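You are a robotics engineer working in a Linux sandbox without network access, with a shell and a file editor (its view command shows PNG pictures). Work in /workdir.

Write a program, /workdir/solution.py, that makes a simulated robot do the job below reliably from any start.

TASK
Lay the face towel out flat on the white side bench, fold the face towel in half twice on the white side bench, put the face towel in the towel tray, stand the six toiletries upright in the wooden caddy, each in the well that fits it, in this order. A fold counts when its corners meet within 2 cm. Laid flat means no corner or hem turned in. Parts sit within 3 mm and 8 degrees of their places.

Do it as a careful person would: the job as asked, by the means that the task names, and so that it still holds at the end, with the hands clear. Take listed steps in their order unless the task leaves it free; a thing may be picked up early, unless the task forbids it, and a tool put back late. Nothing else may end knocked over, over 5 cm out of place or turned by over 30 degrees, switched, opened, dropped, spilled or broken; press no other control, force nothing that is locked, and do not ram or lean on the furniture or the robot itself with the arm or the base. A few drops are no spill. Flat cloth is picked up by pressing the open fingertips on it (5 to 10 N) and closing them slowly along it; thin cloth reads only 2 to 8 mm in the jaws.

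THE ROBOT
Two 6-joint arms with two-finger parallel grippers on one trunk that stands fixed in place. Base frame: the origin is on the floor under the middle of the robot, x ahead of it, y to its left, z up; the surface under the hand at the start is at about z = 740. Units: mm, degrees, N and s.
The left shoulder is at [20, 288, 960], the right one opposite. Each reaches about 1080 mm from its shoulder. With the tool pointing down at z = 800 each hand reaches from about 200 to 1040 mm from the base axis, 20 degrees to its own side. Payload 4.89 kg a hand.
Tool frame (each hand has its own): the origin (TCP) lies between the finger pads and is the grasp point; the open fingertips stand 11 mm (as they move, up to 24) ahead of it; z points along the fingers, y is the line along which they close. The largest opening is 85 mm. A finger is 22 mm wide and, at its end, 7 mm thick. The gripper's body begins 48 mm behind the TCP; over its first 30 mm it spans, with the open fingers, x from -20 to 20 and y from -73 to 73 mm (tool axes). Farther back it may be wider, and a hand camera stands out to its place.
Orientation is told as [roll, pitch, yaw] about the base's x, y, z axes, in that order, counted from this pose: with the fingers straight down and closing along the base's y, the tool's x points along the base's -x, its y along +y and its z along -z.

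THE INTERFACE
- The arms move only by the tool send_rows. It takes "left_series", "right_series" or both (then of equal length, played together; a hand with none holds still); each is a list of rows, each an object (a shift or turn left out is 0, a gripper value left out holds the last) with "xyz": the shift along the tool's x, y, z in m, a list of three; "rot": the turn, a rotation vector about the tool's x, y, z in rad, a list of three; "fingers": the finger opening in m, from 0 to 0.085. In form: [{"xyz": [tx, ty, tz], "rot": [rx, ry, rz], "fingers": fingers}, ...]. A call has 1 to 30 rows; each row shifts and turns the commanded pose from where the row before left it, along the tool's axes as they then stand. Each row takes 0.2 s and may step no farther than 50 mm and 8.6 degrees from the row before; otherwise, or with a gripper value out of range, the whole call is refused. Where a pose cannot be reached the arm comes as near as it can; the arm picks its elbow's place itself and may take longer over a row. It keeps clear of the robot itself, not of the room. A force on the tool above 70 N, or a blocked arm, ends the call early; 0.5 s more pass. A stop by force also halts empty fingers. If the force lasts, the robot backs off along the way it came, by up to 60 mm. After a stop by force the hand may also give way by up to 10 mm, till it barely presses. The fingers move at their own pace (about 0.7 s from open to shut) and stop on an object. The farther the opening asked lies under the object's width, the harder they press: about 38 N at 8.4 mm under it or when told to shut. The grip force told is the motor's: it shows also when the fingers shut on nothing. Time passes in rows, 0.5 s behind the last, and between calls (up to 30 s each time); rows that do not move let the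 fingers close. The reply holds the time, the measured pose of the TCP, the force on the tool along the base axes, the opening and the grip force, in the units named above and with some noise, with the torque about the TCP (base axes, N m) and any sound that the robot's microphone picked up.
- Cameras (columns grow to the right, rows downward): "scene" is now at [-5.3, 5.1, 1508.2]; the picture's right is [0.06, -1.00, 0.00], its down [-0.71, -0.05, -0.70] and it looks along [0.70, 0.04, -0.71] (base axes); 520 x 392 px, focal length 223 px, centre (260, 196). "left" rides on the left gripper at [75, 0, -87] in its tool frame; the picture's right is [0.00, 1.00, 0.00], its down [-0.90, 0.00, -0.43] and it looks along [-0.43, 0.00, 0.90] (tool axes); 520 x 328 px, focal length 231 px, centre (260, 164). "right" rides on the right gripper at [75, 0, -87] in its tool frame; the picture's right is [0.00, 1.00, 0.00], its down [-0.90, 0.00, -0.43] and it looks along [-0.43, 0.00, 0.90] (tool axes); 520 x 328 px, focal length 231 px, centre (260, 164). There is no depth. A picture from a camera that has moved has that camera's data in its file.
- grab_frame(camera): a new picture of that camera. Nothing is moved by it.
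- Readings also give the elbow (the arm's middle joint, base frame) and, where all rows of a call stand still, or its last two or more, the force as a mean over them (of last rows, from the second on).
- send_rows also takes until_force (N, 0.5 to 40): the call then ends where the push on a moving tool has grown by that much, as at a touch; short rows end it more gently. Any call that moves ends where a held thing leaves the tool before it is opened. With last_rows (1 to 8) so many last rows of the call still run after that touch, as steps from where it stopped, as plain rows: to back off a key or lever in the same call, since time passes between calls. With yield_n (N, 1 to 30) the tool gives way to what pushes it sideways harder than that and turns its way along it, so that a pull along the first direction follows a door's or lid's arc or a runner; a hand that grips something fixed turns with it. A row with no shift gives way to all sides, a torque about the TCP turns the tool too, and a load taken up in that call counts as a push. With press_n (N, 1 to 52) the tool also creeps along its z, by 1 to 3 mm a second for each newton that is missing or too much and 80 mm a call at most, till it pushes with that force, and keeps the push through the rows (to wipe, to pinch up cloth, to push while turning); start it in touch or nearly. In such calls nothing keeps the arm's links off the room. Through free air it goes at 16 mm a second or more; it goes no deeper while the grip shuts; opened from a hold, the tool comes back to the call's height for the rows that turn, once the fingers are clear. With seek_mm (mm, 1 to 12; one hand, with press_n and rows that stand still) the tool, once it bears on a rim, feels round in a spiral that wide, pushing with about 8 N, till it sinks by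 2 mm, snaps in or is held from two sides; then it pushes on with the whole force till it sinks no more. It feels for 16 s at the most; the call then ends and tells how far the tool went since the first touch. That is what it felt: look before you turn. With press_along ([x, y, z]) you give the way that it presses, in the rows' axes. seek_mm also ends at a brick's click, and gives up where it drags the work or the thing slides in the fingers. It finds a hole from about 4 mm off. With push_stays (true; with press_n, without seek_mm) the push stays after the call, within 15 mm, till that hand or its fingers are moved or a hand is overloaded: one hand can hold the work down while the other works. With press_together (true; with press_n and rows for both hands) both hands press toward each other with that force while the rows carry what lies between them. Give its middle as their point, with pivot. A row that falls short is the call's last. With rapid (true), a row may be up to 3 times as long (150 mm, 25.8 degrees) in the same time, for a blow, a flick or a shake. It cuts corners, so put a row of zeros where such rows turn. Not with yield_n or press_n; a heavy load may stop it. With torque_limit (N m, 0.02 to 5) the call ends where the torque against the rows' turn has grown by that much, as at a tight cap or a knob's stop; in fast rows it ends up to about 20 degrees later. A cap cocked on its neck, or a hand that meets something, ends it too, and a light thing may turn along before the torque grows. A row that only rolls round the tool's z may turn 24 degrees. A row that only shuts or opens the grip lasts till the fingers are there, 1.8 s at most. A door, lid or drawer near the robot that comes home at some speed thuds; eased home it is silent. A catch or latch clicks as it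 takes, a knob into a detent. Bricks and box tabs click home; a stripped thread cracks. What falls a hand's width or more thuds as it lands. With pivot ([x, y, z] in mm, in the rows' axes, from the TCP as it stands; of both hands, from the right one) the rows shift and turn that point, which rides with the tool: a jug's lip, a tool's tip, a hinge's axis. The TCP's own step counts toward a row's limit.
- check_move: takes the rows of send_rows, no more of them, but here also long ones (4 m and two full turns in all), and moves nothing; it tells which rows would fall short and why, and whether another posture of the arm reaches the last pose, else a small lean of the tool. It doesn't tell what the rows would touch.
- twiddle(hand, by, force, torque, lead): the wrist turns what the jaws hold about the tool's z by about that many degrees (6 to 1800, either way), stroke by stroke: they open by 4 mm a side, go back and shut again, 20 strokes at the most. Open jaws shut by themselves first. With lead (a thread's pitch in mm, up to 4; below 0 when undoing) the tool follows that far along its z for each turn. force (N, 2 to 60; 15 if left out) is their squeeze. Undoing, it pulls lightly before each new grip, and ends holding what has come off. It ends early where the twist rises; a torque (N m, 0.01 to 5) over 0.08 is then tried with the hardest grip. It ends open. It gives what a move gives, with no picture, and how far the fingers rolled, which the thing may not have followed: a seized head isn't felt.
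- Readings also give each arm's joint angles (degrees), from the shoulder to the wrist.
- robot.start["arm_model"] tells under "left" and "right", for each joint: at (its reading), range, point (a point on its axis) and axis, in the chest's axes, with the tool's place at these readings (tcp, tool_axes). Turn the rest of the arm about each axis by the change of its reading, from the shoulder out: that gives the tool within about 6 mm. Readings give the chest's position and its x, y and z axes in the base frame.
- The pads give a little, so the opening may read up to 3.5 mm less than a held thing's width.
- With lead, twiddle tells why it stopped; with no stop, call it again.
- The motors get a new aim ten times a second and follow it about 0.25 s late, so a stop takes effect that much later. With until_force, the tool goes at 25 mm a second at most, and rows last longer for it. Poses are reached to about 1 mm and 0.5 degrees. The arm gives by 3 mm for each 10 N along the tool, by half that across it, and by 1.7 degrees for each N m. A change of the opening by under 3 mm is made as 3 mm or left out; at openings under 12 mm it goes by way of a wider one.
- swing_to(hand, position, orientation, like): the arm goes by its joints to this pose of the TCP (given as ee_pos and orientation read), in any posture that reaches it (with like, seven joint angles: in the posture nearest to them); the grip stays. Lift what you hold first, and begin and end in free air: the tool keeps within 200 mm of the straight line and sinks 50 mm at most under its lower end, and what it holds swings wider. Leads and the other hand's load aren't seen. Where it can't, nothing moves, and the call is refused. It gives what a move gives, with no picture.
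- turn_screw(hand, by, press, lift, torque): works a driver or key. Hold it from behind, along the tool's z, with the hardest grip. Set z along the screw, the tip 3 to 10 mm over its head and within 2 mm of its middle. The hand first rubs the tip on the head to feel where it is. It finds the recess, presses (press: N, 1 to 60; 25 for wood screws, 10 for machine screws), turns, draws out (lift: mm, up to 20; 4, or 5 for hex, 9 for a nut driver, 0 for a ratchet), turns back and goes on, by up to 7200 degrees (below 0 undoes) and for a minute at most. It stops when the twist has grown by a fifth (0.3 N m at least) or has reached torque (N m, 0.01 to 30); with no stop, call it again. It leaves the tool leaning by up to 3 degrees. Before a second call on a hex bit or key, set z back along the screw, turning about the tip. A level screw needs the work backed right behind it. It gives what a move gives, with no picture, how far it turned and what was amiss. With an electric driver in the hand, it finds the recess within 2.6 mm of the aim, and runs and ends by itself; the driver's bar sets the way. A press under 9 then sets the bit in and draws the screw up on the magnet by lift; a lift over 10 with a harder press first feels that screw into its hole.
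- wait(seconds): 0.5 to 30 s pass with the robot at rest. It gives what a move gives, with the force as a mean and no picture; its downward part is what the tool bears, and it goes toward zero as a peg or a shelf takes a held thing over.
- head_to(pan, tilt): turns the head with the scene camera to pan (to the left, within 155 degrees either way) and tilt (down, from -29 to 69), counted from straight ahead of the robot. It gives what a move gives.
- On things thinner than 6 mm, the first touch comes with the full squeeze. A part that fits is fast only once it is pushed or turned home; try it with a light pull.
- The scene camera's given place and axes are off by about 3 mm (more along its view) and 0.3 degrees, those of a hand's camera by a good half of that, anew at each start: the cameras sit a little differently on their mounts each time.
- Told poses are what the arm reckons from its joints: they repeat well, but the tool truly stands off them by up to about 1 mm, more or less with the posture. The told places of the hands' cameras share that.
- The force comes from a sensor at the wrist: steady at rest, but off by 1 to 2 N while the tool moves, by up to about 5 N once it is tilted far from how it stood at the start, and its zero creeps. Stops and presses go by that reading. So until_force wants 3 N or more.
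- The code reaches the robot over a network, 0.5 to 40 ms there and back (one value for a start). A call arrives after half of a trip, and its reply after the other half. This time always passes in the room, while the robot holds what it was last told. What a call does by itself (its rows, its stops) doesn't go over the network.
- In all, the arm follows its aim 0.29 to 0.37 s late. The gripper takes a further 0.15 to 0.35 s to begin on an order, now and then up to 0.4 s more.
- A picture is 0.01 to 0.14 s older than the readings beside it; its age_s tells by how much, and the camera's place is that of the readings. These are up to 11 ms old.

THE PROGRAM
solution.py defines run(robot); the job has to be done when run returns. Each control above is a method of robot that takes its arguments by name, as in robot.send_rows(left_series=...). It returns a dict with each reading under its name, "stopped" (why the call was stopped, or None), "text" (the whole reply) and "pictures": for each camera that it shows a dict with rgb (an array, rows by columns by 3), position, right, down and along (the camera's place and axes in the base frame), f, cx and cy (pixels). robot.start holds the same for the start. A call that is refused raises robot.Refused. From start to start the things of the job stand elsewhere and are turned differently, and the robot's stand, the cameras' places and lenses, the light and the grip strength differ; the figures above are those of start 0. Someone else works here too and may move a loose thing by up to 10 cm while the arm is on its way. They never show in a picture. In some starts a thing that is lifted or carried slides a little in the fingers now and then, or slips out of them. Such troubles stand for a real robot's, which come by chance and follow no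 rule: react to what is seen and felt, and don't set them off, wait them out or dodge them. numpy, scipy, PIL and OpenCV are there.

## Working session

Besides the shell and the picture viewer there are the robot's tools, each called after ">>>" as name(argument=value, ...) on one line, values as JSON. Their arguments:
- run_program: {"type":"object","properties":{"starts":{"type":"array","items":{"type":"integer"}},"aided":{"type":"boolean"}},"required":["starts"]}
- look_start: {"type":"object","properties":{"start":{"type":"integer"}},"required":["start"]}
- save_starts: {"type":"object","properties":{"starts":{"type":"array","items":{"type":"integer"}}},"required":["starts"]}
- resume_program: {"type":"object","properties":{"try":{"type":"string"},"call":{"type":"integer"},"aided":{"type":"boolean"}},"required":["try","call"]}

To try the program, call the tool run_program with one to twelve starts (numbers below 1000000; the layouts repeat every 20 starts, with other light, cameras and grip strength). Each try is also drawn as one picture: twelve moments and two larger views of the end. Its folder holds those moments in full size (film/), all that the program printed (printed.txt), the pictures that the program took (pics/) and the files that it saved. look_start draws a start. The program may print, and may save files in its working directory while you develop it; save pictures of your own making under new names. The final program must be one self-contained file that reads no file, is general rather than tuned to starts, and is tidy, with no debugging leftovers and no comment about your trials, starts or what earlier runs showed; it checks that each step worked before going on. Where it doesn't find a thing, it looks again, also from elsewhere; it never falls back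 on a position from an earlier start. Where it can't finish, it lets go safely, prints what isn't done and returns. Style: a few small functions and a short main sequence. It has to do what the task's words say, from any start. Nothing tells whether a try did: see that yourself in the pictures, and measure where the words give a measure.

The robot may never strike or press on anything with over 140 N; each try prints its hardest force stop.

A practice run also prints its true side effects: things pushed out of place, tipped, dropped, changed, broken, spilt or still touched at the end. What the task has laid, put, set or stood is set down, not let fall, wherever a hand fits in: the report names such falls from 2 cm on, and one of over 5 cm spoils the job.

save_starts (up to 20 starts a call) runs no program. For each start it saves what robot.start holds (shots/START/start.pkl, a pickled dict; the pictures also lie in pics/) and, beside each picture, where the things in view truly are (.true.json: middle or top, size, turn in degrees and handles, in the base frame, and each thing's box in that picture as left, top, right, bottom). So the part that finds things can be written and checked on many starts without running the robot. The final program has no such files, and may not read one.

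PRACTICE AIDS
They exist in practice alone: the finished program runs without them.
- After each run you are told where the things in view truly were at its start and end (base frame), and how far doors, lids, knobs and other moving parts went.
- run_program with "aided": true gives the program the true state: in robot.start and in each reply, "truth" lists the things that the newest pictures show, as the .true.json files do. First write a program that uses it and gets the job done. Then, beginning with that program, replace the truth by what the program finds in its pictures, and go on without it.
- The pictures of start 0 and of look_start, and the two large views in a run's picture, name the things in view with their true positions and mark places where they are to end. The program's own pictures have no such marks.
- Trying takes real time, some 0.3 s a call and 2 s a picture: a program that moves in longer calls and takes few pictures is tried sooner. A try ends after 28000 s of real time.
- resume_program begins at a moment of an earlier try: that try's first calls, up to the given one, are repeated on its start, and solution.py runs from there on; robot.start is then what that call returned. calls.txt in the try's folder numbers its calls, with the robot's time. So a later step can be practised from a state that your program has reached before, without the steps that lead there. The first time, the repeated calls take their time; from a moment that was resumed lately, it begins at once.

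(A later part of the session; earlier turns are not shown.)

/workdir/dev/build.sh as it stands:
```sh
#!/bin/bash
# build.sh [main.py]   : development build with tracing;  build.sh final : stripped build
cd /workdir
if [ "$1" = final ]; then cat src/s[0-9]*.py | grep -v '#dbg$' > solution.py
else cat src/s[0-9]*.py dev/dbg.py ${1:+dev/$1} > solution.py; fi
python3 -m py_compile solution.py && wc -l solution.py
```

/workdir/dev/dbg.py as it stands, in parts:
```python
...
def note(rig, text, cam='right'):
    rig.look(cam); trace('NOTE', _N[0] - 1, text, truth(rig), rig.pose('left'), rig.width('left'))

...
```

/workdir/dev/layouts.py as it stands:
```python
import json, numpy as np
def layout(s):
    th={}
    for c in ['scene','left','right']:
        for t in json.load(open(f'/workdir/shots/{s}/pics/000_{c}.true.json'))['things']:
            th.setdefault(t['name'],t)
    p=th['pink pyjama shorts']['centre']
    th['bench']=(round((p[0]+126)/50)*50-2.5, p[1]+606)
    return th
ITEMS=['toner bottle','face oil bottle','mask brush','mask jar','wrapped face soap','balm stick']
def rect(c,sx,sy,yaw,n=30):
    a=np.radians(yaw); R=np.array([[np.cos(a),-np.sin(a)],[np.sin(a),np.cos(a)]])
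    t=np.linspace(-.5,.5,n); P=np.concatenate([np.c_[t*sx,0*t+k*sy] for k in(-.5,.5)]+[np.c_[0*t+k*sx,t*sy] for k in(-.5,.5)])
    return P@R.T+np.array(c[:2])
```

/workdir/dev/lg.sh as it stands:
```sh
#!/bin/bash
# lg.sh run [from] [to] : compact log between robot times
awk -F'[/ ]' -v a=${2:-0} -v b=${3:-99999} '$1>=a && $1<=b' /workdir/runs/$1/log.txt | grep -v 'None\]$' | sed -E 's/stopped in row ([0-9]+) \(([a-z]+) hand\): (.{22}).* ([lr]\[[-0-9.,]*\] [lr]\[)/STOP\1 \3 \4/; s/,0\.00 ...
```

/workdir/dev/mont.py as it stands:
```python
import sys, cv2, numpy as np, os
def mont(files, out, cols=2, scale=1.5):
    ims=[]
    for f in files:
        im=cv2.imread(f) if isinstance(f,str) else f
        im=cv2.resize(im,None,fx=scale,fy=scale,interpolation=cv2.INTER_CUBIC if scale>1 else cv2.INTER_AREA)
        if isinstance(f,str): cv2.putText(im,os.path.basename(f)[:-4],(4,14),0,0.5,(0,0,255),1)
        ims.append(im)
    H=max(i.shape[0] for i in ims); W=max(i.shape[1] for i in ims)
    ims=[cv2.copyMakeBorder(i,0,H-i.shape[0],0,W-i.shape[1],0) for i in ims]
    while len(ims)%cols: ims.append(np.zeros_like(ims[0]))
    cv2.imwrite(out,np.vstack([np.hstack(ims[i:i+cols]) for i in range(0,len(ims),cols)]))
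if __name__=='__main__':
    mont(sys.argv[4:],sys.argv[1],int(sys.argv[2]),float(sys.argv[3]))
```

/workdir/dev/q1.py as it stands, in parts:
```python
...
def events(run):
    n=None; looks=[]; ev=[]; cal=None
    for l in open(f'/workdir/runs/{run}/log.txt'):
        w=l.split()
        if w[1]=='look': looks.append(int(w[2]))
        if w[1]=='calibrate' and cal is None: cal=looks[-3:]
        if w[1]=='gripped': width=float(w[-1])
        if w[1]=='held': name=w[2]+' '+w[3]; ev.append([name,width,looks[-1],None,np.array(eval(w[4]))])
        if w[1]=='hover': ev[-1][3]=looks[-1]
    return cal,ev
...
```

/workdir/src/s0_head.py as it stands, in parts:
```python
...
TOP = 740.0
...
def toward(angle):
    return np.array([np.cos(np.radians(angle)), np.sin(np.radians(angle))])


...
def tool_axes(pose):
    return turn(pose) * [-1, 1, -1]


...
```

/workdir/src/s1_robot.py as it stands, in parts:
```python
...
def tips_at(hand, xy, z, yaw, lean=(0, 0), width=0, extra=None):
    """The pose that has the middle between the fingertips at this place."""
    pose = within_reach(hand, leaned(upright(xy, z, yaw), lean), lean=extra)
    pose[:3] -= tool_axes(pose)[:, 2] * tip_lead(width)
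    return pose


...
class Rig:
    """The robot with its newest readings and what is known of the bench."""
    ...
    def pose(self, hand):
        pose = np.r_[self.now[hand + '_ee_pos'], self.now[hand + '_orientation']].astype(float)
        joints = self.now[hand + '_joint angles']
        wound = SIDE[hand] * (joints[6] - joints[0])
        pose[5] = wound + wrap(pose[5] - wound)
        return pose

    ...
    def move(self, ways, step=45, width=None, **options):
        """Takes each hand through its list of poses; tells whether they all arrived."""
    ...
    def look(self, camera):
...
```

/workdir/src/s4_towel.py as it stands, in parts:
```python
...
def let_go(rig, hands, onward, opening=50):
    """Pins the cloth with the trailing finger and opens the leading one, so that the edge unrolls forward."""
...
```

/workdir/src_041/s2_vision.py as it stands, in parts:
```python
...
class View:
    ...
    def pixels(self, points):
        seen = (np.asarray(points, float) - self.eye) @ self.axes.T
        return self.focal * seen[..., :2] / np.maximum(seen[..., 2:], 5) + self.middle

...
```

>>> run_program(starts=[21,22,24,25,26,27], aided=true)

```text
start 21: the program ran to its end; ended at 510 s after 323 calls; force stops 0; side effects: none; picture: runs/045_start21/film.png
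truly, at the start (base frame, mm): face towel middle [647.0, -55.0, 763.0], its own corners [[729.0, 26.0, 744.0], [657.0, -91.0, 743.0], [708.0, -101.0, 743.0], [542.0, 57.0, 744.0]], 24% lying open; towel tray top [763.0, 239.0, 744.0], turned -86.0 degrees; wooden caddy middle [826.0, -278.0, 751.0], turned -109.0 degrees; toner bottle middle [567.0, -400.0, 782.0], turned -86.0 degrees; face oil bottle middle [489.0, -520.0, 777.0], turned 83.0 degrees; mask brush middle [531.0, -474.0, 779.0], turned 2.0 degrees; mask jar middle [691.0, -459.0, 758.0], turned -110.0 degrees; wrapped face soap middle [611.0, -318.0, 759.0], turned -40.0 degrees; balm stick middle [578.0, -456.0, 767.0], turned 165.0 degrees; pink pyjama shorts middle [571.0, -666.0, 781.0], its own corners (two of the hem, then the upper outer ends) [[527.0, -651.0, 745.0], [535.0, -762.0, 746.0], [648.0, -766.0, 745.0], [671.0, -637.0, 747.0]], the middle of its top edge [600.0, -732.0, 745.0], 17% lying open; washing basket middle [575.0, -686.0, 780.0], turned -90.0 degrees; towel tray middle [763.0, 239.0, 751.0], turned -86.0 degrees
truly, at the end (base frame, mm): face towel middle [764.0, 237.0, 758.0], its own corners [[837.0, 165.0, 747.0], [841.0, 166.0, 766.0], [839.0, 163.0, 760.0], [841.0, 166.0, 754.0]], 25% lying open; white side bench top [698.0, -60.0, 740.0], turned 90.0 degrees; towel tray top [763.0, 238.0, 744.0], turned -86.0 degrees; wooden caddy middle [826.0, -278.0, 751.0], turned -109.0 degrees; toner bottle middle [877.0, -224.0, 791.0], turned -131.0 degrees; face oil bottle middle [856.0, -286.0, 786.0], turned 161.0 degrees; mask brush middle [834.0, -350.0, 788.0], turned 17.0 degrees; mask jar middle [820.0, -210.0, 767.0], turned -110.0 degrees; wrapped face soap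 middle [799.0, -274.0, 768.0], turned 71.0 degrees; balm stick middle [777.0, -337.0, 776.0], turned 165.0 degrees; pink pyjama shorts middle [571.0, -666.0, 781.0], its own corners (two of the hem, then the upper outer ends) [[527.0, -651.0, 745.0], [535.0, -762.0, 746.0], [648.0, -766.0, 745.0], [671.0, -637.0, 747.0]], the middle of its top edge [600.0, -732.0, 745.0], 17% lying open; washing basket middle [575.0, -686.0, 780.0], turned -90.0 degrees
truly, parts that move: door lever turns from 0 (shut) to 40 (open) degrees: -0 at the start, -0 to -0 on the way, -0 at the end; light switch rocker turns from -7 (shut) to 7 (open) degrees: 7 at the start, 7 to 7 on the way, 7 at the end; brown carton left wall turns from 90 (shut) to 0 (open) degrees: 2 at the start, 2 to 2 on the way, 2 at the end; brown carton left bottom flap turns from 90 (shut) to 0 (open) degrees: 0 at the start, 0 to 0 on the way, 0 at the end; brown carton front bottom flap turns from 90 (shut) to 0 (open) degrees: 0 at the start, 0 to 0 on the way, 0 at the end

start 22: the program ran to its end; ended at 504 s after 319 calls; force stops 0; side effects: none; picture: runs/045_start22/film.png
truly, at the start (base frame, mm): face towel middle [673.0, 178.0, 763.0], its own corners [[779.0, 213.0, 745.0], [672.0, 140.0, 742.0], [728.0, 100.0, 743.0], [589.0, 313.0, 743.0]], 25% lying open; white side bench top [748.0, 140.0, 740.0], turned 90.0 degrees; towel tray top [778.0, 455.0, 744.0], turned -93.0 degrees; wooden caddy middle [822.0, -114.0, 751.0], turned -1.0 degrees; toner bottle middle [638.0, -86.0, 782.0], turned 65.0 degrees; face oil bottle middle [556.0, -306.0, 777.0], turned 68.0 degrees; mask brush middle [609.0, -277.0, 779.0], turned -56.0 degrees; mask jar middle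 [659.0, -193.0, 758.0], turned -21.0 degrees; wrapped face soap middle [884.0, -232.0, 759.0], turned -162.0 degrees; balm stick middle [538.0, -173.0, 767.0], turned 66.0 degrees; pink pyjama shorts middle [621.0, -466.0, 781.0], its own corners (two of the hem, then the upper outer ends) [[577.0, -451.0, 745.0], [585.0, -562.0, 746.0], [698.0, -566.0, 745.0], [720.0, -437.0, 747.0]], the middle of its top edge [649.0, -532.0, 745.0], 17% lying open; washing basket middle [625.0, -486.0, 780.0], turned -90.0 degrees; towel tray middle [778.0, 455.0, 751.0], turned -93.0 degrees
truly, at the end (base frame, mm): face towel middle [776.0, 447.0, 757.0], its own corners [[836.0, 361.0, 754.0], [837.0, 359.0, 762.0], [834.0, 373.0, 769.0], [827.0, 347.0, 747.0]], 26% lying open; white side bench top [748.0, 140.0, 740.0], turned 90.0 degrees; towel tray top [777.0, 454.0, 744.0], turned -93.0 degrees; wooden caddy middle [822.0, -114.0, 751.0], turned -1.0 degrees; toner bottle middle [755.0, -82.0, 791.0], turned 20.0 degrees; face oil bottle middle [820.0, -83.0, 786.0], turned 179.0 degrees; mask brush middle [889.0, -84.0, 788.0], turned -101.0 degrees; mask jar middle [760.0, -140.0, 767.0], turned -21.0 degrees; wrapped face soap middle [827.0, -140.0, 768.0], turned 179.0 degrees; balm stick middle [893.0, -142.0, 776.0], turned 65.0 degrees; pink pyjama shorts middle [621.0, -466.0, 781.0], its own corners (two of the hem, then the upper outer ends) [[577.0, -451.0, 745.0], [585.0, -562.0, 746.0], [698.0, -566.0, 745.0], [720.0, -437.0, 747.0]], the middle of its top edge [649.0, -532.0, 745.0], 17% lying open; washing basket middle [625.0, -486.0, 780.0], turned -90.0 degrees; towel tray middle [777.0, 454.0, 751.0], turned -93.0 degrees
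truly, parts that move: door lever turns from 0 (shut) to 40 (open) degrees: -0 at the start, -0 to -0 on the way, -0 at the end; light switch rocker turns from -7 (shut) to 7 (open) degrees: 7 at the start, 7 to 7 on the way, 7 at the end; brown carton left wall turns from 90 (shut) to 0 (open) degrees: 2 at the start, 2 to 2 on the way, 2 at the end; brown carton left bottom flap turns from 90 (shut) to 0 (open) degrees: 0 at the start, 0 to 0 on the way, 0 at the end; brown carton left top flap turns from 90 (shut) to 0 (open) degrees: 0 at the start, 0 to 0 on the way, 0 at the end

start 24: the program ran to its end; ended at 613 s after 391 calls; force stops 0; side effects: none; picture: runs/045_start24/film.png
truly, at the start (base frame, mm): face towel middle [739.0, -6.0, 763.0], its own corners [[849.0, 35.0, 745.0], [737.0, -40.0, 744.0], [785.0, -70.0, 751.0], [670.0, 133.0, 743.0]], 23% lying open; towel tray top [831.0, 294.0, 744.0], turned -89.0 degrees; wooden caddy middle [852.0, -219.0, 751.0], turned 82.0 degrees; toner bottle middle [737.0, -368.0, 782.0], turned -167.0 degrees; face oil bottle middle [600.0, -412.0, 777.0], turned 85.0 degrees; mask brush middle [716.0, -302.0, 779.0], turned -171.0 degrees; mask jar middle [551.0, -208.0, 758.0], turned 18.0 degrees; wrapped face soap middle [854.0, -399.0, 759.0], turned 85.0 degrees; balm stick middle [663.0, -462.0, 767.0], turned 125.0 degrees; pink pyjama shorts middle [621.0, -616.0, 781.0], its own corners (two of the hem, then the upper outer ends) [[577.0, -601.0, 745.0], [585.0, -712.0, 746.0], [698.0, -716.0, 745.0], [720.0, -587.0, 747.0]], the middle of its top edge [649.0, -682.0, 745.0], 17% lying open; washing basket middle [625.0, -636.0, 780.0], turned -90.0 degrees; towel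 tray middle [831.0, 294.0, 751.0], turned -89.0 degrees; light switch rocker middle [986.0, 300.0, 1143.0], turned to 7.0 degrees (shut -7.0, open 7.0)
truly, at the end (base frame, mm): face towel middle [827.0, 293.0, 757.0], its own corners [[885.0, 204.0, 759.0], [891.0, 208.0, 753.0], [894.0, 208.0, 747.0], [891.0, 214.0, 771.0]], 26% lying open; white side bench top [748.0, -10.0, 740.0], turned 90.0 degrees; towel tray top [829.0, 295.0, 744.0], turned -88.0 degrees; wooden caddy middle [852.0, -219.0, 751.0], turned 82.0 degrees; toner bottle middle [812.0, -281.0, 791.0], turned 89.0 degrees; face oil bottle middle [821.0, -216.0, 786.0], turned 82.0 degrees; mask brush middle [831.0, -149.0, 788.0], turned -97.0 degrees; mask jar middle [870.0, -284.0, 767.0], turned 18.0 degrees; wrapped face soap middle [879.0, -217.0, 768.0], turned 82.0 degrees; balm stick middle [889.0, -152.0, 776.0], turned -114.0 degrees; pink pyjama shorts middle [621.0, -616.0, 781.0], its own corners (two of the hem, then the upper outer ends) [[577.0, -601.0, 745.0], [585.0, -712.0, 746.0], [698.0, -716.0, 745.0], [720.0, -587.0, 747.0]], the middle of its top edge [649.0, -682.0, 745.0], 17% lying open; washing basket middle [625.0, -636.0, 780.0], turned -90.0 degrees
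truly, parts that move: light switch rocker turns from -7 (shut) to 7 (open) degrees: 7 at the start, 7 to 7 on the way, 7 at the end; door lever turns from 0 (shut) to 40 (open) degrees: -0 at the start, -0 to -0 on the way, -0 at the end; brown carton left wall turns from 90 (shut) to 0 (open) degrees: 2 at the start, 2 to 2 on the way, 2 at the end

start 25: the program ran to its end; ended at 807 s after 509 calls; force stops 0; side effects: none; picture: runs/045_start25/film.png
truly, at the start (base frame, mm): face towel middle [722.0, 146.0, 764.0], its own corners [[765.0, 256.0, 743.0], [738.0, 124.0, 742.0], [797.0, 161.0, 753.0], [582.0, 192.0, 743.0]], 23% lying open; white side bench top [797.0, 90.0, 740.0], turned 90.0 degrees; towel tray top [852.0, 427.0, 744.0], turned -95.0 degrees; wooden caddy middle [861.0, -177.0, 751.0], turned 47.0 degrees; toner bottle middle [629.0, -190.0, 782.0], turned 90.0 degrees; face oil bottle middle [668.0, -247.0, 777.0], turned -163.0 degrees; mask brush middle [893.0, -328.0, 779.0], turned 154.0 degrees; mask jar middle [729.0, -344.0, 758.0], turned 43.0 degrees; wrapped face soap middle [604.0, -323.0, 759.0], turned 164.0 degrees; balm stick middle [618.0, -380.0, 767.0], turned 48.0 degrees; towel tray middle [852.0, 427.0, 751.0], turned -95.0 degrees; light switch rocker middle [1036.0, 400.0, 1143.0], turned to 7.0 degrees (shut -7.0, open 7.0); pink pyjama shorts middle [671.0, -516.0, 781.0], its own corners (two of the hem, then the upper outer ends) [[627.0, -501.0, 745.0], [635.0, -612.0, 746.0], [748.0, -616.0, 745.0], [770.0, -487.0, 747.0]], the middle of its top edge [699.0, -582.0, 745.0], 17% lying open; washing basket middle [675.0, -536.0, 780.0], turned -90.0 degrees
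truly, at the end (base frame, mm): face towel middle [854.0, 421.0, 757.0], its own corners [[910.0, 333.0, 763.0], [915.0, 342.0, 755.0], [907.0, 323.0, 749.0], [911.0, 347.0, 773.0]], 25% lying open; white side bench top [797.0, 90.0, 740.0], turned 90.0 degrees; towel tray top [853.0, 428.0, 744.0], turned -94.0 degrees; wooden caddy middle [861.0, -177.0, 751.0], turned 47.0 degrees; toner bottle middle [792.0, -206.0, 791.0], turned 90.0 degrees; face oil bottle middle [836.0, -157.0, 786.0], turned -132.0 degrees; mask brush middle [884.0, -108.0, 788.0], turned 169.0 degrees; mask jar middle [840.0, -241.0, 767.0], turned 43.0 degrees; wrapped face soap middle [884.0, -191.0, 768.0], turned -133.0 degrees; balm stick middle [930.0, -143.0, 776.0], turned 97.0 degrees; pink pyjama shorts middle [671.0, -516.0, 781.0], its own corners (two of the hem, then the upper outer ends) [[627.0, -501.0, 745.0], [635.0, -612.0, 746.0], [748.0, -616.0, 745.0], [770.0, -487.0, 747.0]], the middle of its top edge [699.0, -582.0, 745.0], 17% lying open; washing basket middle [675.0, -536.0, 780.0], turned -90.0 degrees
truly, parts that move: light switch rocker turns from -7 (shut) to 7 (open) degrees: 7 at the start, 7 to 7 on the way, 7 at the end; door lever turns from 0 (shut) to 40 (open) degrees: -0 at the start, -0 to -0 on the way, -0 at the end; brown carton left top flap turns from 90 (shut) to 0 (open) degrees: 0 at the start, 0 to 0 on the way, 0 at the end; brown carton left wall turns from 90 (shut) to 0 (open) degrees: 2 at the start, 2 to 2 on the way, 2 at the end; brown carton left bottom flap turns from 90 (shut) to 0 (open) degrees: 0 at the start, 0 to 0 on the way, 0 at the end; brown carton front top flap turns from 90 (shut) to 0 (open) degrees: 0 at the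 start, 0 to 0 on the way, 0 at the end; brown carton front bottom flap turns from 90 (shut) to 0 (open) degrees: 0 at the start, 0 to 0 on the way, 0 at the end

start 26: the program ran to its end; ended at 485 s after 318 calls; force stops 0; side effects: none; picture: runs/045_start26/film.png
truly, at the start (base frame, mm): face towel middle [741.0, 49.0, 762.0], its own corners [[815.0, 141.0, 744.0], [754.0, 17.0, 744.0], [810.0, 16.0, 756.0], [623.0, 145.0, 743.0]], 24% lying open; towel tray top [723.0, 373.0, 744.0], turned -78.0 degrees; wooden caddy middle [846.0, -322.0, 751.0], turned 32.0 degrees; toner bottle middle [593.0, -219.0, 782.0], turned -35.0 degrees; face oil bottle middle [672.0, -270.0, 777.0], turned -100.0 degrees; mask brush middle [537.0, -233.0, 779.0], turned -1.0 degrees; mask jar middle [526.0, -304.0, 758.0], turned -22.0 degrees; wrapped face soap middle [602.0, -315.0, 759.0], turned 36.0 degrees; balm stick middle [658.0, -377.0, 767.0], turned 2.0 degrees; pink pyjama shorts middle [621.0, -566.0, 781.0], its own corners (two of the hem, then the upper outer ends) [[577.0, -551.0, 745.0], [585.0, -662.0, 746.0], [698.0, -666.0, 745.0], [721.0, -537.0, 747.0]], the middle of its top edge [649.0, -632.0, 745.0], 17% lying open; washing basket middle [625.0, -586.0, 780.0], turned -90.0 degrees; towel tray middle [723.0, 373.0, 751.0], turned -78.0 degrees
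truly, at the end (base frame, mm): face towel middle [720.0, 363.0, 757.0], its own corners [[802.0, 304.0, 758.0], [808.0, 314.0, 764.0], [809.0, 287.0, 747.0], [800.0, 303.0, 752.0]], 26% lying open; white side bench top [747.0, 40.0, 740.0], turned 90.0 degrees; towel tray top [722.0, 373.0, 744.0], turned -78.0 degrees; wooden caddy middle [846.0, -322.0, 751.0], turned 32.0 degrees; toner bottle middle [772.0, -332.0, 791.0], turned -49.0 degrees; face oil bottle middle [828.0, -297.0, 786.0], turned -58.0 degrees; mask brush middle [886.0, -261.0, 788.0], turned -1.0 degrees; mask jar middle [808.0, -378.0, 767.0], turned -51.0 degrees; wrapped face soap middle [865.0, -342.0, 768.0], turned 32.0 degrees; balm stick middle [921.0, -307.0, 776.0], turned 3.0 degrees; pink pyjama shorts middle [621.0, -566.0, 781.0], its own corners (two of the hem, then the upper outer ends) [[577.0, -551.0, 745.0], [585.0, -662.0, 746.0], [698.0, -666.0, 745.0], [721.0, -537.0, 747.0]], the middle of its top edge [649.0, -632.0, 745.0], 17% lying open; washing basket middle [625.0, -586.0, 780.0], turned -90.0 degrees; towel tray middle [722.0, 373.0, 751.0], turned -78.0 degrees
truly, parts that move: light switch rocker turns from -7 (shut) to 7 (open) degrees: 7 at the start, 7 to 7 on the way, 7 at the end; door lever turns from 0 (shut) to 40 (open) degrees: -0 at the start, -0 to -0 on the way, -0 at the end; brown carton left top flap turns from 90 (shut) to 0 (open) degrees: 0 at the start, 0 to 0 on the way, 0 at the end

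start 27: the program ran to its end; ended at 500 s after 314 calls; force stops 0; side effects: none; picture: runs/045_start27/film.png
truly, at the start (base frame, mm): face towel middle [678.0, -12.0, 766.0], its own corners [[757.0, 77.0, 743.0], [684.0, -37.0, 743.0], [747.0, -10.0, 773.0], [566.0, 74.0, 743.0]], 25% lying open; white side bench top [698.0, -60.0, 740.0], turned 90.0 degrees; towel tray top [670.0, 278.0, 744.0], turned -78.0 degrees; wooden caddy middle [762.0, -312.0, 751.0], turned 165.0 degrees; toner bottle middle [579.0, -326.0, 782.0], turned -68.0 degrees; face oil bottle middle [499.0, -507.0, 777.0], turned -144.0 degrees; mask brush middle [832.0, -506.0, 779.0], turned -12.0 degrees; mask jar middle [582.0, -499.0, 758.0], turned -124.0 degrees; wrapped face soap middle [492.0, -271.0, 759.0], turned 135.0 degrees; balm stick middle [572.0, -396.0, 767.0], turned 121.0 degrees; pink pyjama shorts middle [571.0, -666.0, 781.0], its own corners (two of the hem, then the upper outer ends) [[527.0, -651.0, 745.0], [535.0, -762.0, 746.0], [648.0, -766.0, 745.0], [671.0, -637.0, 747.0]], the middle of its top edge [600.0, -732.0, 745.0], 17% lying open; washing basket middle [575.0, -686.0, 780.0], turned -90.0 degrees; towel tray middle [670.0, 278.0, 751.0], turned -78.0 degrees
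truly, at the end (base frame, mm): face towel middle [673.0, 282.0, 757.0], its own corners [[753.0, 213.0, 762.0], [755.0, 216.0, 754.0], [752.0, 215.0, 747.0], [753.0, 217.0, 768.0]], 25% lying open; white side bench top [698.0, -60.0, 740.0], turned 90.0 degrees; towel tray top [671.0, 278.0, 744.0], turned -78.0 degrees; wooden caddy middle [762.0, -312.0, 751.0], turned 165.0 degrees; toner bottle middle [820.0, -358.0, 791.0], turned -128.0 degrees; face oil bottle middle [756.0, -342.0, 786.0], turned -105.0 degrees; mask brush middle [690.0, -325.0, 788.0], turned 78.0 degrees; mask jar middle [830.0, -301.0, 767.0], turned -124.0 degrees; wrapped face soap middle [763.0, -284.0, 768.0], turned 166.0 degrees; balm stick middle [699.0, -267.0, 776.0], turned 76.0 degrees; pink pyjama shorts middle [571.0, -666.0, 781.0], its own corners (two of the hem, then the upper outer ends) [[527.0, -651.0, 745.0], [535.0, -762.0, 746.0], [648.0, -766.0, 745.0], [671.0, -637.0, 747.0]], the middle of its top edge [600.0, -732.0, 745.0], 17% lying open; washing basket middle [575.0, -686.0, 780.0], turned -90.0 degrees; towel tray middle [671.0, 278.0, 751.0], turned -78.0 degrees
truly, parts that move: light switch rocker turns from -7 (shut) to 7 (open) degrees: 7 at the start, 7 to 7 on the way, 7 at the end; door lever turns from 0 (shut) to 40 (open) degrees: -0 at the start, -0 to -0 on the way, -0 at the end; brown carton left top flap turns from 90 (shut) to 0 (open) degrees: 0 at the start, 0 to 0 on the way, 0 at the end; brown carton left wall turns from 90 (shut) to 0 (open) degrees: 2 at the start, 2 to 2 on the way, 2 at the end; brown carton left bottom flap turns from 90 (shut) to 0 (open) degrees: 0 at the start, 0 to 0 on the way, 0 at the end
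```

```bash
cd /workdir/dev; python3 t7.py 5 '045*'
```

```text
21 0.9 0.99fla 0.51str 0.27sta 0.26sta 0.25sto 0.25sto
   front strip [322,153,323,158] 5.0 w 4.8,6.0 L[-5,1] R[1,6]
   _left stack [162,161,164,162] 4.0 w 7.9 [[-7,1],[-3,4],[-8,-5]] spread 10
   round stack [159,160,159,168] 6.6 w  [[6,-2],[4,-2],[11,6]] spread 13
   _tray stowed [152,163,156,162] 2.6 w 17.2 [[4,0],[2,-2],[5,0]] spread 5
   home stowed [152,164,156,162] 2.6 w  [[4,1],[2,-2],[4,1]] spread 4
22 0.92 0.99fla 0.51str 0.27sta 0.26sta 0.25sto 0.26sto
   front strip [321,159,320,156] 4.4 w 4.4,3.2 L[-14,1] R[-12,8]
   _left stack [162,157,166,158] 2.8 w 10.8 [[-15,2],[-15,5],[-4,-1]] spread 16
   round stack [163,156,160,164] 3.3 w  [[15,-3],[17,-5],[9,5]] spread 18
   _tray stowed [161,160,152,158] 9.5 w 12.8 [[8,15],[9,13],[6,27]] spread 28
   home stowed [162,160,151,159] 9.2 w  [[9,14],[10,12],[7,26]] spread 27
24 0.88 0.99fla 0.52str 0.27sta 0.26sta 0.26sto 0.26sto
   front strip [323,153,323,158] 4.5 w 3.5,6.0 L[1,-1] R[4,2]
   _left stack [158,158,163,160] 4.5 w 8.5 [[0,-1],[5,5],[1,-7]] spread 13
   round stack [162,162,156,162] 5.8 w  [[1,2],[-4,-1],[3,10]] spread 13
   _tray stowed [161,163,154,159] 4.9 w 12.5 [[-3,1],[-9,-3],[-3,6]] spread 11
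   home stowed [162,161,155,163] 5.2 w  [[-3,0],[-9,-4],[-3,6]] spread 12
25 0.8 1fla 0.51str 0.26sta 0.26sta 0.26sto 0.26 0.23 0.82 1fla 0.51str 0.26sta 0.26sta 0.25sto 0.25sto
   front strip [322,162,316,154] 5.0 w 4.4,6.8 L[5,-3] R[0,9]
   _left stack [158,161,165,162] 6.2 w 11.7 [[5,-3],[6,3],[1,-4]] spread 9
   round stack [164,159,156,170] 9.6 w  [[-3,5],[-2,0],[7,9]] spread 13
   _tray stowed [152,160,158,169] 6.5 w 15.6 [[-2,7],[0,2],[9,8]] spread 12
   home None [153,160,159,173] 7.2 w  [[-1,6],[1,1],[10,7]] spread 12
   front strip [321,162,317,155] 3.3 w 3.9,3.9 L[-8,-6] R[-6,1]
   _left stack [161,159,162,160] 3.7 w 9.1 [[-13,-6],[-6,8],[-3,-2]] spread 16
   round stack [162,161,160,160] 3.3 w  [[13,4],[8,-7],[7,3]] spread 14
   _tray stowed [161,159,149,156] 5.2 w 13.5 [[7,20],[3,10],[3,24]] spread 24
   home stowed [162,161,150,157] 6.0 w  [[8,19],[3,10],[4,24]] spread 24
26 0.74 0.99fla 0.52str 0.27sta 0.27sta 0.26sto 0.26sto
   front strip [323,158,320,158] 5.4 w 6.4,6.7 L[1,2] R[2,8]
   _left stack [159,163,164,163] 5.7 w 7.0 [[1,2],[-1,2],[-4,-3]] spread 7
   round stack [161,161,158,168] 6.1 w  [[-1,-1],[2,1],[7,7]] spread 11
   _tray stowed [162,162,154,159] 6.0 w 13.4 [[-6,18],[-4,18],[4,26]] spread 26
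   home stowed [161,161,153,160] 6.3 w  [[-9,16],[-7,17],[-1,27]] spread 27
27 0.94 1fla 0.51str 0.26sta 0.26sta 0.25sto 0.25sto
   front strip [323,151,322,159] 2.8 w 4.4,3.3 L[-2,1] R[-3,7]
   _left stack [161,159,164,160] 4.4 w 7.9 [[-4,1],[0,2],[1,-3]] spread 6
   round stack [160,161,161,164] 3.5 w  [[4,-2],[2,1],[3,7]] spread 9
   _tray stowed [152,162,157,161] 3.1 w 14.7 [[3,0],[0,-2],[0,1]] spread 4
   home stowed [152,163,157,161] 3.1 w  [[3,1],[1,-2],[1,2]] spread 4
```

View /workdir/v/m.png

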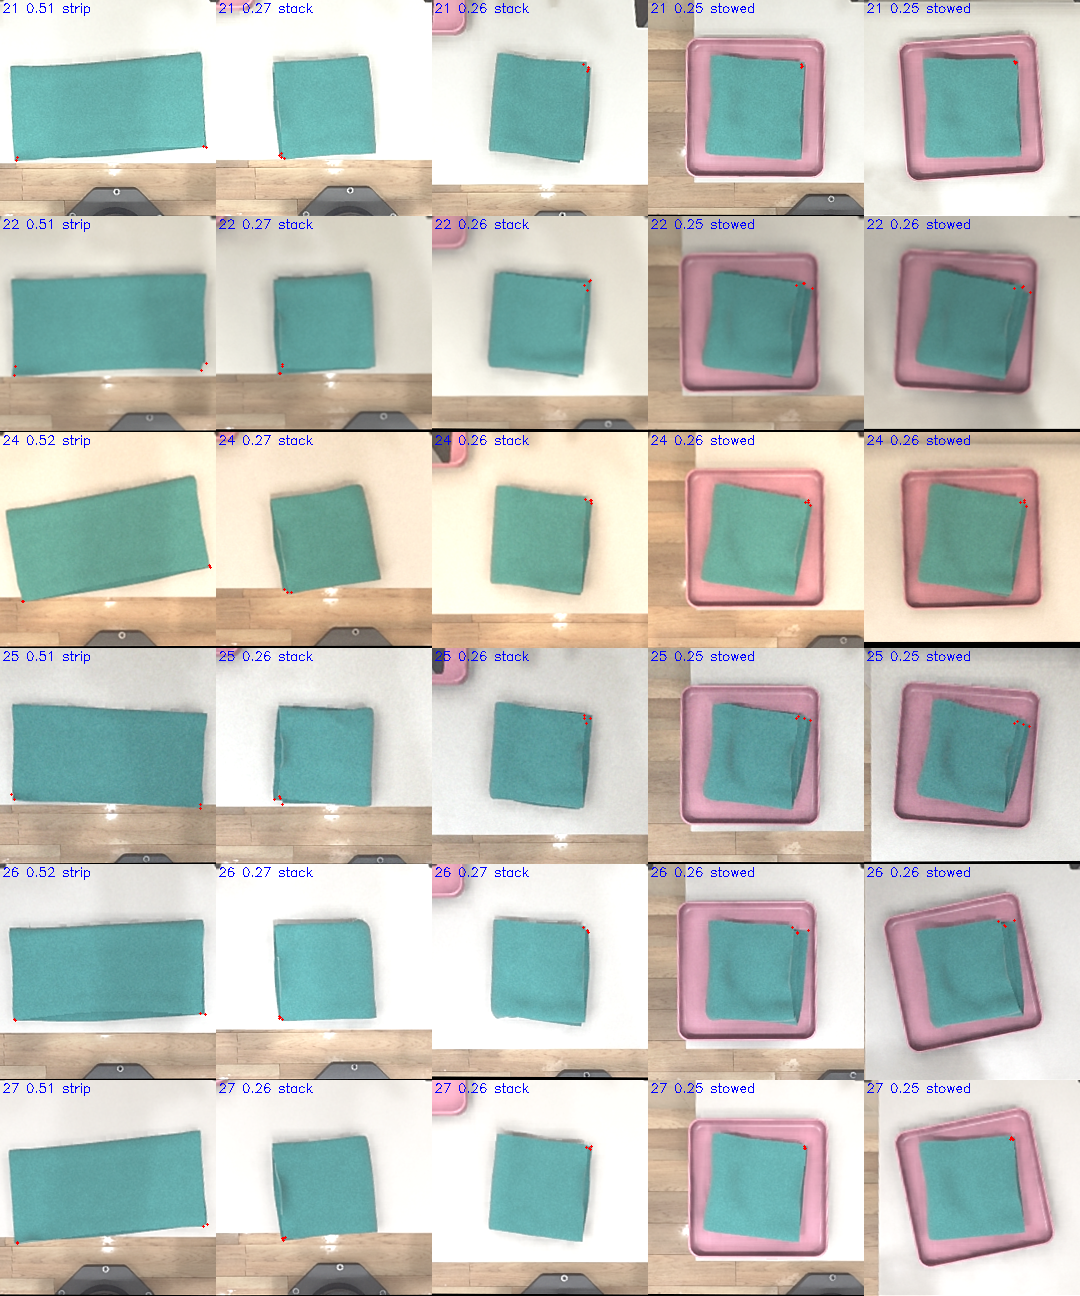

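```bash
cd /workdir/dev; python3 t7.py 0 '039*' | grep -E "^[0-9]|round|_tray" | cut -c1-120; for s in 21 22 24 25 26 27; do echo == $s; grep -B14 "stage stowed draw" ../runs/045_start$s/log.txt | grep -E "edge|pinched" ; grep -E "edge|pinched" ../runs/045_start$s/log.txt | tail -2; done
```

```text
10 0.89 0.99fla 0.52str 0.26sta 0.26sta 0.25sto 0.22 0.22 0.22 0.22 0.22 0.34 0.99fla 0.52str 0.27sta 0.26sta 0.26sto 0.
   round stack [163,161,157,165] 5.8 w  [[3,-5],[0,-3],[5,5]] spread 10
   _tray stowed [154,163,149,159] 3.8 w 13.5 [[0,7],[-3,8],[1,15]] spread 15
   round stack [160,156,159,161] 2.6 w  [[11,-5],[9,-4],[2,1]] spread 12
   _tray stowed [158,158,154,161] 2.6 w 13.5 [[8,-2],[5,-3],[-3,3]] spread 12
13 0.7 1fla 0.52str 0.27sta 0.26sta 0.26sto 0.24 0.29 0.77 1fla 0.53str 0.27 0.31 0.63 1fla 0.51str 0.26sta 0.26sta 0.25
   round stack [159,159,159,167] 5.7 w  [[7,-2],[3,-3],[8,5]] spread 9
   _tray stowed [162,158,160,163] 5.1 w 13.5 [[3,-1],[0,-3],[4,7]] spread 11
   round stack [166,163,159,159] 4.0 w  [[6,-1],[3,-6],[1,1]] spread 7
   _tray stowed [154,163,158,156] 4.6 w 14.8 [[5,2],[2,-3],[1,4]] spread 7
15 0.97 1fla 0.51str 0.26 0.36 0.79 1fla 0.52str 0.27sta 0.27sta 0.26sto 0.26hom
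   round stack [165,161,156,167] 4.9 w  [[-3,-2],[2,-5],[4,6]] spread 11
   _tray stowed [159,160,157,165] 4.3 w 16.8 [[-2,1],[3,-1],[6,6]] spread 9
16 0.74 0.99fla 0.52str 0.26 0.34 0.55 1fla 0.51str 0.26sta 0.25sta 0.25sto 0.25hom
   round stack [164,161,159,165] 5.8 w  [[-4,1],[2,-2],[0,5]] spread 7
   _tray stowed [154,161,156,164] 3.5 w 14.4 [[-6,1],[0,-2],[0,3]] spread 7
6 0.73 0.87 1fla 0.51str 0.27sta 0.26sta 0.25sto 0.25 0.64 0.95 1fla 0.52str 0.27sta 0.26sta 0.25sto 0.25hom
   round stack [165,163,160,164] 7.7 w  [[8,2],[1,-7],[7,4]] spread 13
   _tray stowed [158,163,155,162] 6.6 w 16.7 [[6,3],[-3,-6],[5,4]] spread 13
   round stack [158,159,162,163] 3.9 w  [[5,-3],[5,1],[5,8]] spread 11
   _tray stowed [153,161,156,162] 3.3 w 15.7 [[5,-1],[6,-1],[5,5]] spread 7
7 0.96 1fla 0.52str 0.26sta 0.26sta 0.26sto 0.22 0.7 0.8 1fla 0.52str 0.27sta 0.26sta 0.25sto 0.25hom
   round stack [167,163,155,162] 3.3 w  [[8,5],[3,-4],[4,11]] spread 15
   _tray stowed [160,163,158,159] 3.4 w 16.1 [[7,4],[3,-4],[3,9]] spread 13
   round stack [163,161,157,164] 6.5 w  [[-4,-2],[-6,-3],[1,4]] spread 10
   _tray stowed [156,163,156,160] 4.3 w 16.1 [[-5,-1],[-8,-3],[0,2]] spread 9
== 21
269/373 edge 9 1.5
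277/388 pinched left 17.2 [583,135,768,-26.2,0.00,-6.5] [1.7,1.9,8.5] None
== 22
268/375 edge 9 1.0
276/388 pinched left 12.8 [627,331,768,-25.6,0.00,-5.8] [-0.50,1.7,9.4] None
== 24
257/378 edge 9 2.0
265/394 pinched left 12.5 [628,193,769,-25.6,0.00,-7.8] [-1.0,2.0,9.1] None
== 25
567/775 edge 9 4.5
575/792 pinched left 13.5 [688,292,768,-25.6,-0.40,-7.5] [-0.70,2.4,7.8] None
== 26
266/371 edge 9 0.50
274/387 pinched left 13.4 [634,236,769,-25.8,-0.10,-5.3] [-0.10,0.40,10.5] None
== 27
271/389 edge 9 2.5
279/403 pinched left 14.7 [581,137,769,-26.2,-0.50,-7.5] [0.20,0.40,7.6] None
```

```bash
cd /workdir; dev/lg.sh 045_start26 262 290 | grep -v find; awk '$2>=263 && $2<=290' runs/045_start26/calls.txt | tr '\n' ';'; echo;  dev/lg.sh 045_start22 266 290 | grep -v find; awk '$2>=265 && $2<=290' runs/045_start22/calls.txt | tr '\n' ';'; echo; dev/lg.sh 045_start25 565 590 | grep -v find; awk '$2>=565 && $2<=590' runs/045_start25/calls.txt | tr '\n' ';'
```

```text
262 move None l[675,435,990,0,10.0,0] l[1.0,-0.40,-0.20]
263 look 47 left
263 tray [630,436,740,0,0,0.20] [631,435,740,0,0,0.14]
263 travel 199 2
265 move None l[635,257,821,-7.3,0,-5.2] l[-0.09,-0.69,-0.33]
266 look 48 left
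266 edge 9 0.50
267 move None l[635,257,777,-7.3,0,-5.2] l[0.56,0,0.37]
274 pinched left 13.4 [634,236,769,-25.8,-0.10,-5.3] [-0.10,0.40,10.5] None
279 move None l[633,469,784,0,0,-5.2] l[-1.0,-1.7,-1.6]
284 move None l[634,490,900,0,0,-5.0] l[0.10,0.20,0.10]
286 move None l[670,198,1090,0,10.0,0] r[670,-122,1090,0,10.0,0] l[-0.03,0.26,0.30] r[0.27,-0.14,-1.0]
287 look 49 left
287 towel True ([[695,352,758],[703,360,764],[699,334,747],[693,352,752]],0.26,785)
289 move None l[670,426,1090,0,10.0,0] r[645,106,1090,0,6.0,0] l[-1.5,0.02,-0.70] r[0.81,0.32,0.70]
290 look 50 left
290 towel True ([[695,352,758],[703,360,764],[699,334,747],[693,352,752]],0.26,785)
290 look 51 right
290 shape [162,162,154,159] 6.0 1.0
290 stage stowed draw_into_tray True
166 263.1 s wait;167 263.1 s grab_frame;168 265.2 s send_rows;169 266.2 s wait;170 266.2 s grab_frame;171 267.6 s send_rows;172 274.3 s send_rows;173 279.6 s send_rows;174 282.4 s send_rows;175 284.1 s send_rows;176 286.5 s send_rows;177 287.6 s wait;178 287.6 s grab_frame;179 289.5 s send_rows;
267 move None l[628,353,821,-7.3,0,-6.0] l[1.1,-0.18,-0.13]
268 look 43 left
268 edge 9 1.0
269 move None l[628,352,777,-7.3,0,-6.0] l[0.47,0.02,0.37]
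276 pinched left 12.8 [627,331,768,-25.6,0,-5.8] [-0.50,1.7,9.4] None
281 move None l[627,560,784,0,0,-6.0] l[-0.65,-1.4,-1.9]
285 move None l[628,583,900,-0.20,0,-5.8] l[-0.50,0.40,0.20]
288 move None l[661,292,1090,0,10.0,0] r[661,-28.0,1090,0,10.0,0] l[-0.67,-0.80,-0.60] r[-0.07,-0.40,-2.0]
289 look 44 left
289 towel True ([[688,436,754],[689,434,762],[686,448,769],[680,421,747]],0.25,782)
157 265.2 s wait;158 265.2 s grab_frame;159 267.1 s send_rows;160 268.1 s wait;161 268.1 s grab_frame;162 269.4 s send_rows;163 276.2 s send_rows;164 281.4 s send_rows;165 284.1 s send_rows;166 285.8 s send_rows;167 288.8 s send_rows;168 289.8 s wait;169 289.8 s grab_frame;
566 move None l[691,317,821,-7.3,0,-7.5] l[1.1,-0.80,0.97]
567 look 86 left
567 edge 9 4.5
568 move None l[691,312,777,-7.3,0,-7.5] l[-0.22,0.57,-0.93]
575 pinched left 13.5 [688,292,768,-25.6,-0.40,-7.5] [-0.70,2.4,7.8] None
580 move None l[684,522,784,0,0,-7.5] l[-0.31,-1.9,-1.6]
585 move None l[686,544,900,-0.30,0.10,-7.5] l[0.00,-0.20,-0.30]
587 move None l[724,258,1090,0,10.0,0] r[724,-62.3,1090,0,10.0,0] l[-0.01,-0.26,0] r[0.69,-0.36,2.0]
588 look 87 left
588 towel True ([[741,398,763],[745,408,755],[738,388,749],[741,412,773]],0.25,782)
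345 566.6 s send_rows;346 567.7 s wait;347 567.7 s grab_frame;348 568.9 s send_rows;349 575.6 s send_rows;350 580.8 s send_rows;351 583.5 s send_rows;352 585.1 s send_rows;353 587.9 s send_rows;354 588.9 s wait;355 589.0 s grab_frame;
```

```bash
cd /workdir; cat > dev/m_x.py <<'E'
def run(robot):
    rig = Rig(robot); _RIG[0] = rig
    p = rig.pose('left'); yaw = -5.2; onward = toward(yaw + 90)
    rig.move({'right': [np.array([470, 60, 850, 0, -25, 35.])]}, width=85)
    def show(t): note(rig, t); rig.look('left')
    show('pinched')
    tray = np.array([630, 436.]); start = p[:2] + (tool_axes(p)[:, 2] * 24)[:2]; start = np.array([635, 257 + 3.]) - 31 * onward
    end = tray + (80 - 58 + 12) * onward
    way = [(start + 10 * onward, 28), (start + 50 * onward, 55), ((start + 50 * onward + end - 70 * onward) / 2, 52), (end - 70 * onward, 50), (end - 15 * onward, 38), (end, 20)]
    for k, (xy, z) in enumerate(way):
        rig.move({'left': [tips_at('left', xy, TOP + z, yaw)], 'right': [np.array([440, xy[1] - 130, 830, 0, -40, 25.])]}, step=15); show('way%d' % k)
    let_go(rig, ['left'], onward, 60); show('let')
E
dev/build.sh m_x.py
```

```text
1567 solution.py
```

>>> resume_program(try="045_start26", call=172, aided=true)

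```text
start 26: the program ran to its end; ended at 292 s after 25 calls; force stops 0; side effects: none; picture: runs/046_start26/film.png
truly, at the start (base frame, mm): face towel middle [741.0, 49.0, 762.0], its own corners [[815.0, 141.0, 744.0], [754.0, 17.0, 744.0], [810.0, 16.0, 756.0], [623.0, 145.0, 743.0]], 24% lying open; towel tray top [723.0, 373.0, 744.0], turned -78.0 degrees; wooden caddy middle [846.0, -322.0, 751.0], turned 32.0 degrees; toner bottle middle [593.0, -219.0, 782.0], turned -35.0 degrees; face oil bottle middle [672.0, -270.0, 777.0], turned -100.0 degrees; mask brush middle [537.0, -233.0, 779.0], turned -1.0 degrees; mask jar middle [526.0, -304.0, 758.0], turned -22.0 degrees; wrapped face soap middle [602.0, -315.0, 759.0], turned 36.0 degrees; balm stick middle [658.0, -377.0, 767.0], turned 2.0 degrees; pink pyjama shorts middle [621.0, -566.0, 781.0], its own corners (two of the hem, then the upper outer ends) [[577.0, -551.0, 745.0], [585.0, -662.0, 746.0], [698.0, -666.0, 745.0], [721.0, -537.0, 747.0]], the middle of its top edge [649.0, -632.0, 745.0], 17% lying open; washing basket middle [625.0, -586.0, 780.0], turned -90.0 degrees; towel tray middle [723.0, 373.0, 751.0], turned -78.0 degrees
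truly, at the end (base frame, mm): face towel middle [629.0, 429.0, 757.0], its own corners [[697.0, 354.0, 758.0], [705.0, 364.0, 764.0], [700.0, 336.0, 747.0], [694.0, 355.0, 752.0]], 26% lying open; white side bench top [747.0, 40.0, 740.0], turned 90.0 degrees; towel tray top [631.0, 436.0, 744.0], turned -90.0 degrees; wooden caddy middle [846.0, -322.0, 751.0], turned 32.0 degrees; balm stick middle [658.0, -377.0, 767.0], turned 2.0 degrees; towel tray middle [631.0, 436.0, 751.0], turned -90.0 degrees; light switch rocker middle [985.0, 350.0, 1143.0], turned to 7.0 degrees (shut -7.0, open 7.0)
truly, parts that move: light switch rocker turns from -7 (shut) to 7 (open) degrees: 7 at the start, 7 to 7 on the way, 7 at the end
```

```bash
cd /workdir; grep NOTE runs/046_start26/log.txt | cut -c1-170; grep "towel True" runs/045_start26/log.txt | tail -5|head -2; cat > dev/v1.py <<'E'
from lib import *
run=sys.argv[1]; ims=[]
for l in open(f'/workdir/runs/{run}/log.txt'):
    w=l.split()
    if w[1]=='NOTE':
        v=look(run,int(w[2])); c=np.round(v.pixels(v.tool['left'][:3]-[0,40,10])).astype(int); k=2.4
        M=np.array([[k,0,-k*(c[0]-90)],[0,k,-k*(c[1]-50)]]); im=cv2.warpAffine(v.rgb[...,::-1],M,(int(180*k),int(110*k)),flags=cv2.INTER_CUBIC)
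        im=np.clip((im/255.)**0.7*280,0,255).astype(np.uint8); cv2.putText(im,w[3],(2,12),0,.5,(0,0,255)); ims.append(im)
mont(ims,'/workdir/v/m.png',4,1)
E
cd dev; python3 v1.py 046_start26
```

```text
277/399 NOTE 0 pinched ([[698,118,754],[703,124,760],[696,118,743],[695,117,749]],0.23,780) [634,236,769,-25.8,-0.10,-5.3] 13.4
279/406 NOTE 2 way0 ([[697,130,754],[701,136,760],[695,129,743],[695,129,749]],0.22,799) [632,238,788,-0.20,0.10,-5.2] 12.8
281/413 NOTE 4 way1 ([[702,184,754],[707,189,759],[699,183,743],[698,183,749]],0.19,829) [637,279,819,0.30,0.10,-5.3] 12.8
282/420 NOTE 6 way2 ([[699,241,754],[705,246,759],[698,232,743],[696,240,748]],0.2,827) [631,339,817,0.00,0.10,-4.8] 12.8
284/427 NOTE 8 way3 ([[701,320,780],[708,326,788],[705,299,764],[697,317,773]],0.21,823) [627,401,814,0.00,0.10,-5.3] 12.8
286/434 NOTE 10 way4 ([[699,353,758],[707,358,764],[703,336,747],[696,354,753]],0.22,812) [632,455,803,-0.10,0.10,-5.3] 12.8
287/439 NOTE 12 way5 ([[697,358,758],[704,365,764],[701,340,747],[695,358,753]],0.23,796) [634,470,785,-0.20,-0.40,-5.3] 12.8
291/451 NOTE 14 let ([[697,354,758],[705,364,764],[700,336,747],[694,355,752]],0.26,785) [635,493,900,0.20,-0.40,-5.3] 60.5
237/349 towel True ([[698,119,754],[703,125,760],[696,118,743],[695,117,749]],0.27,775)
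239/351 towel True ([[698,119,754],[703,125,760],[696,118,743],[695,117,749]],0.27,775)
```

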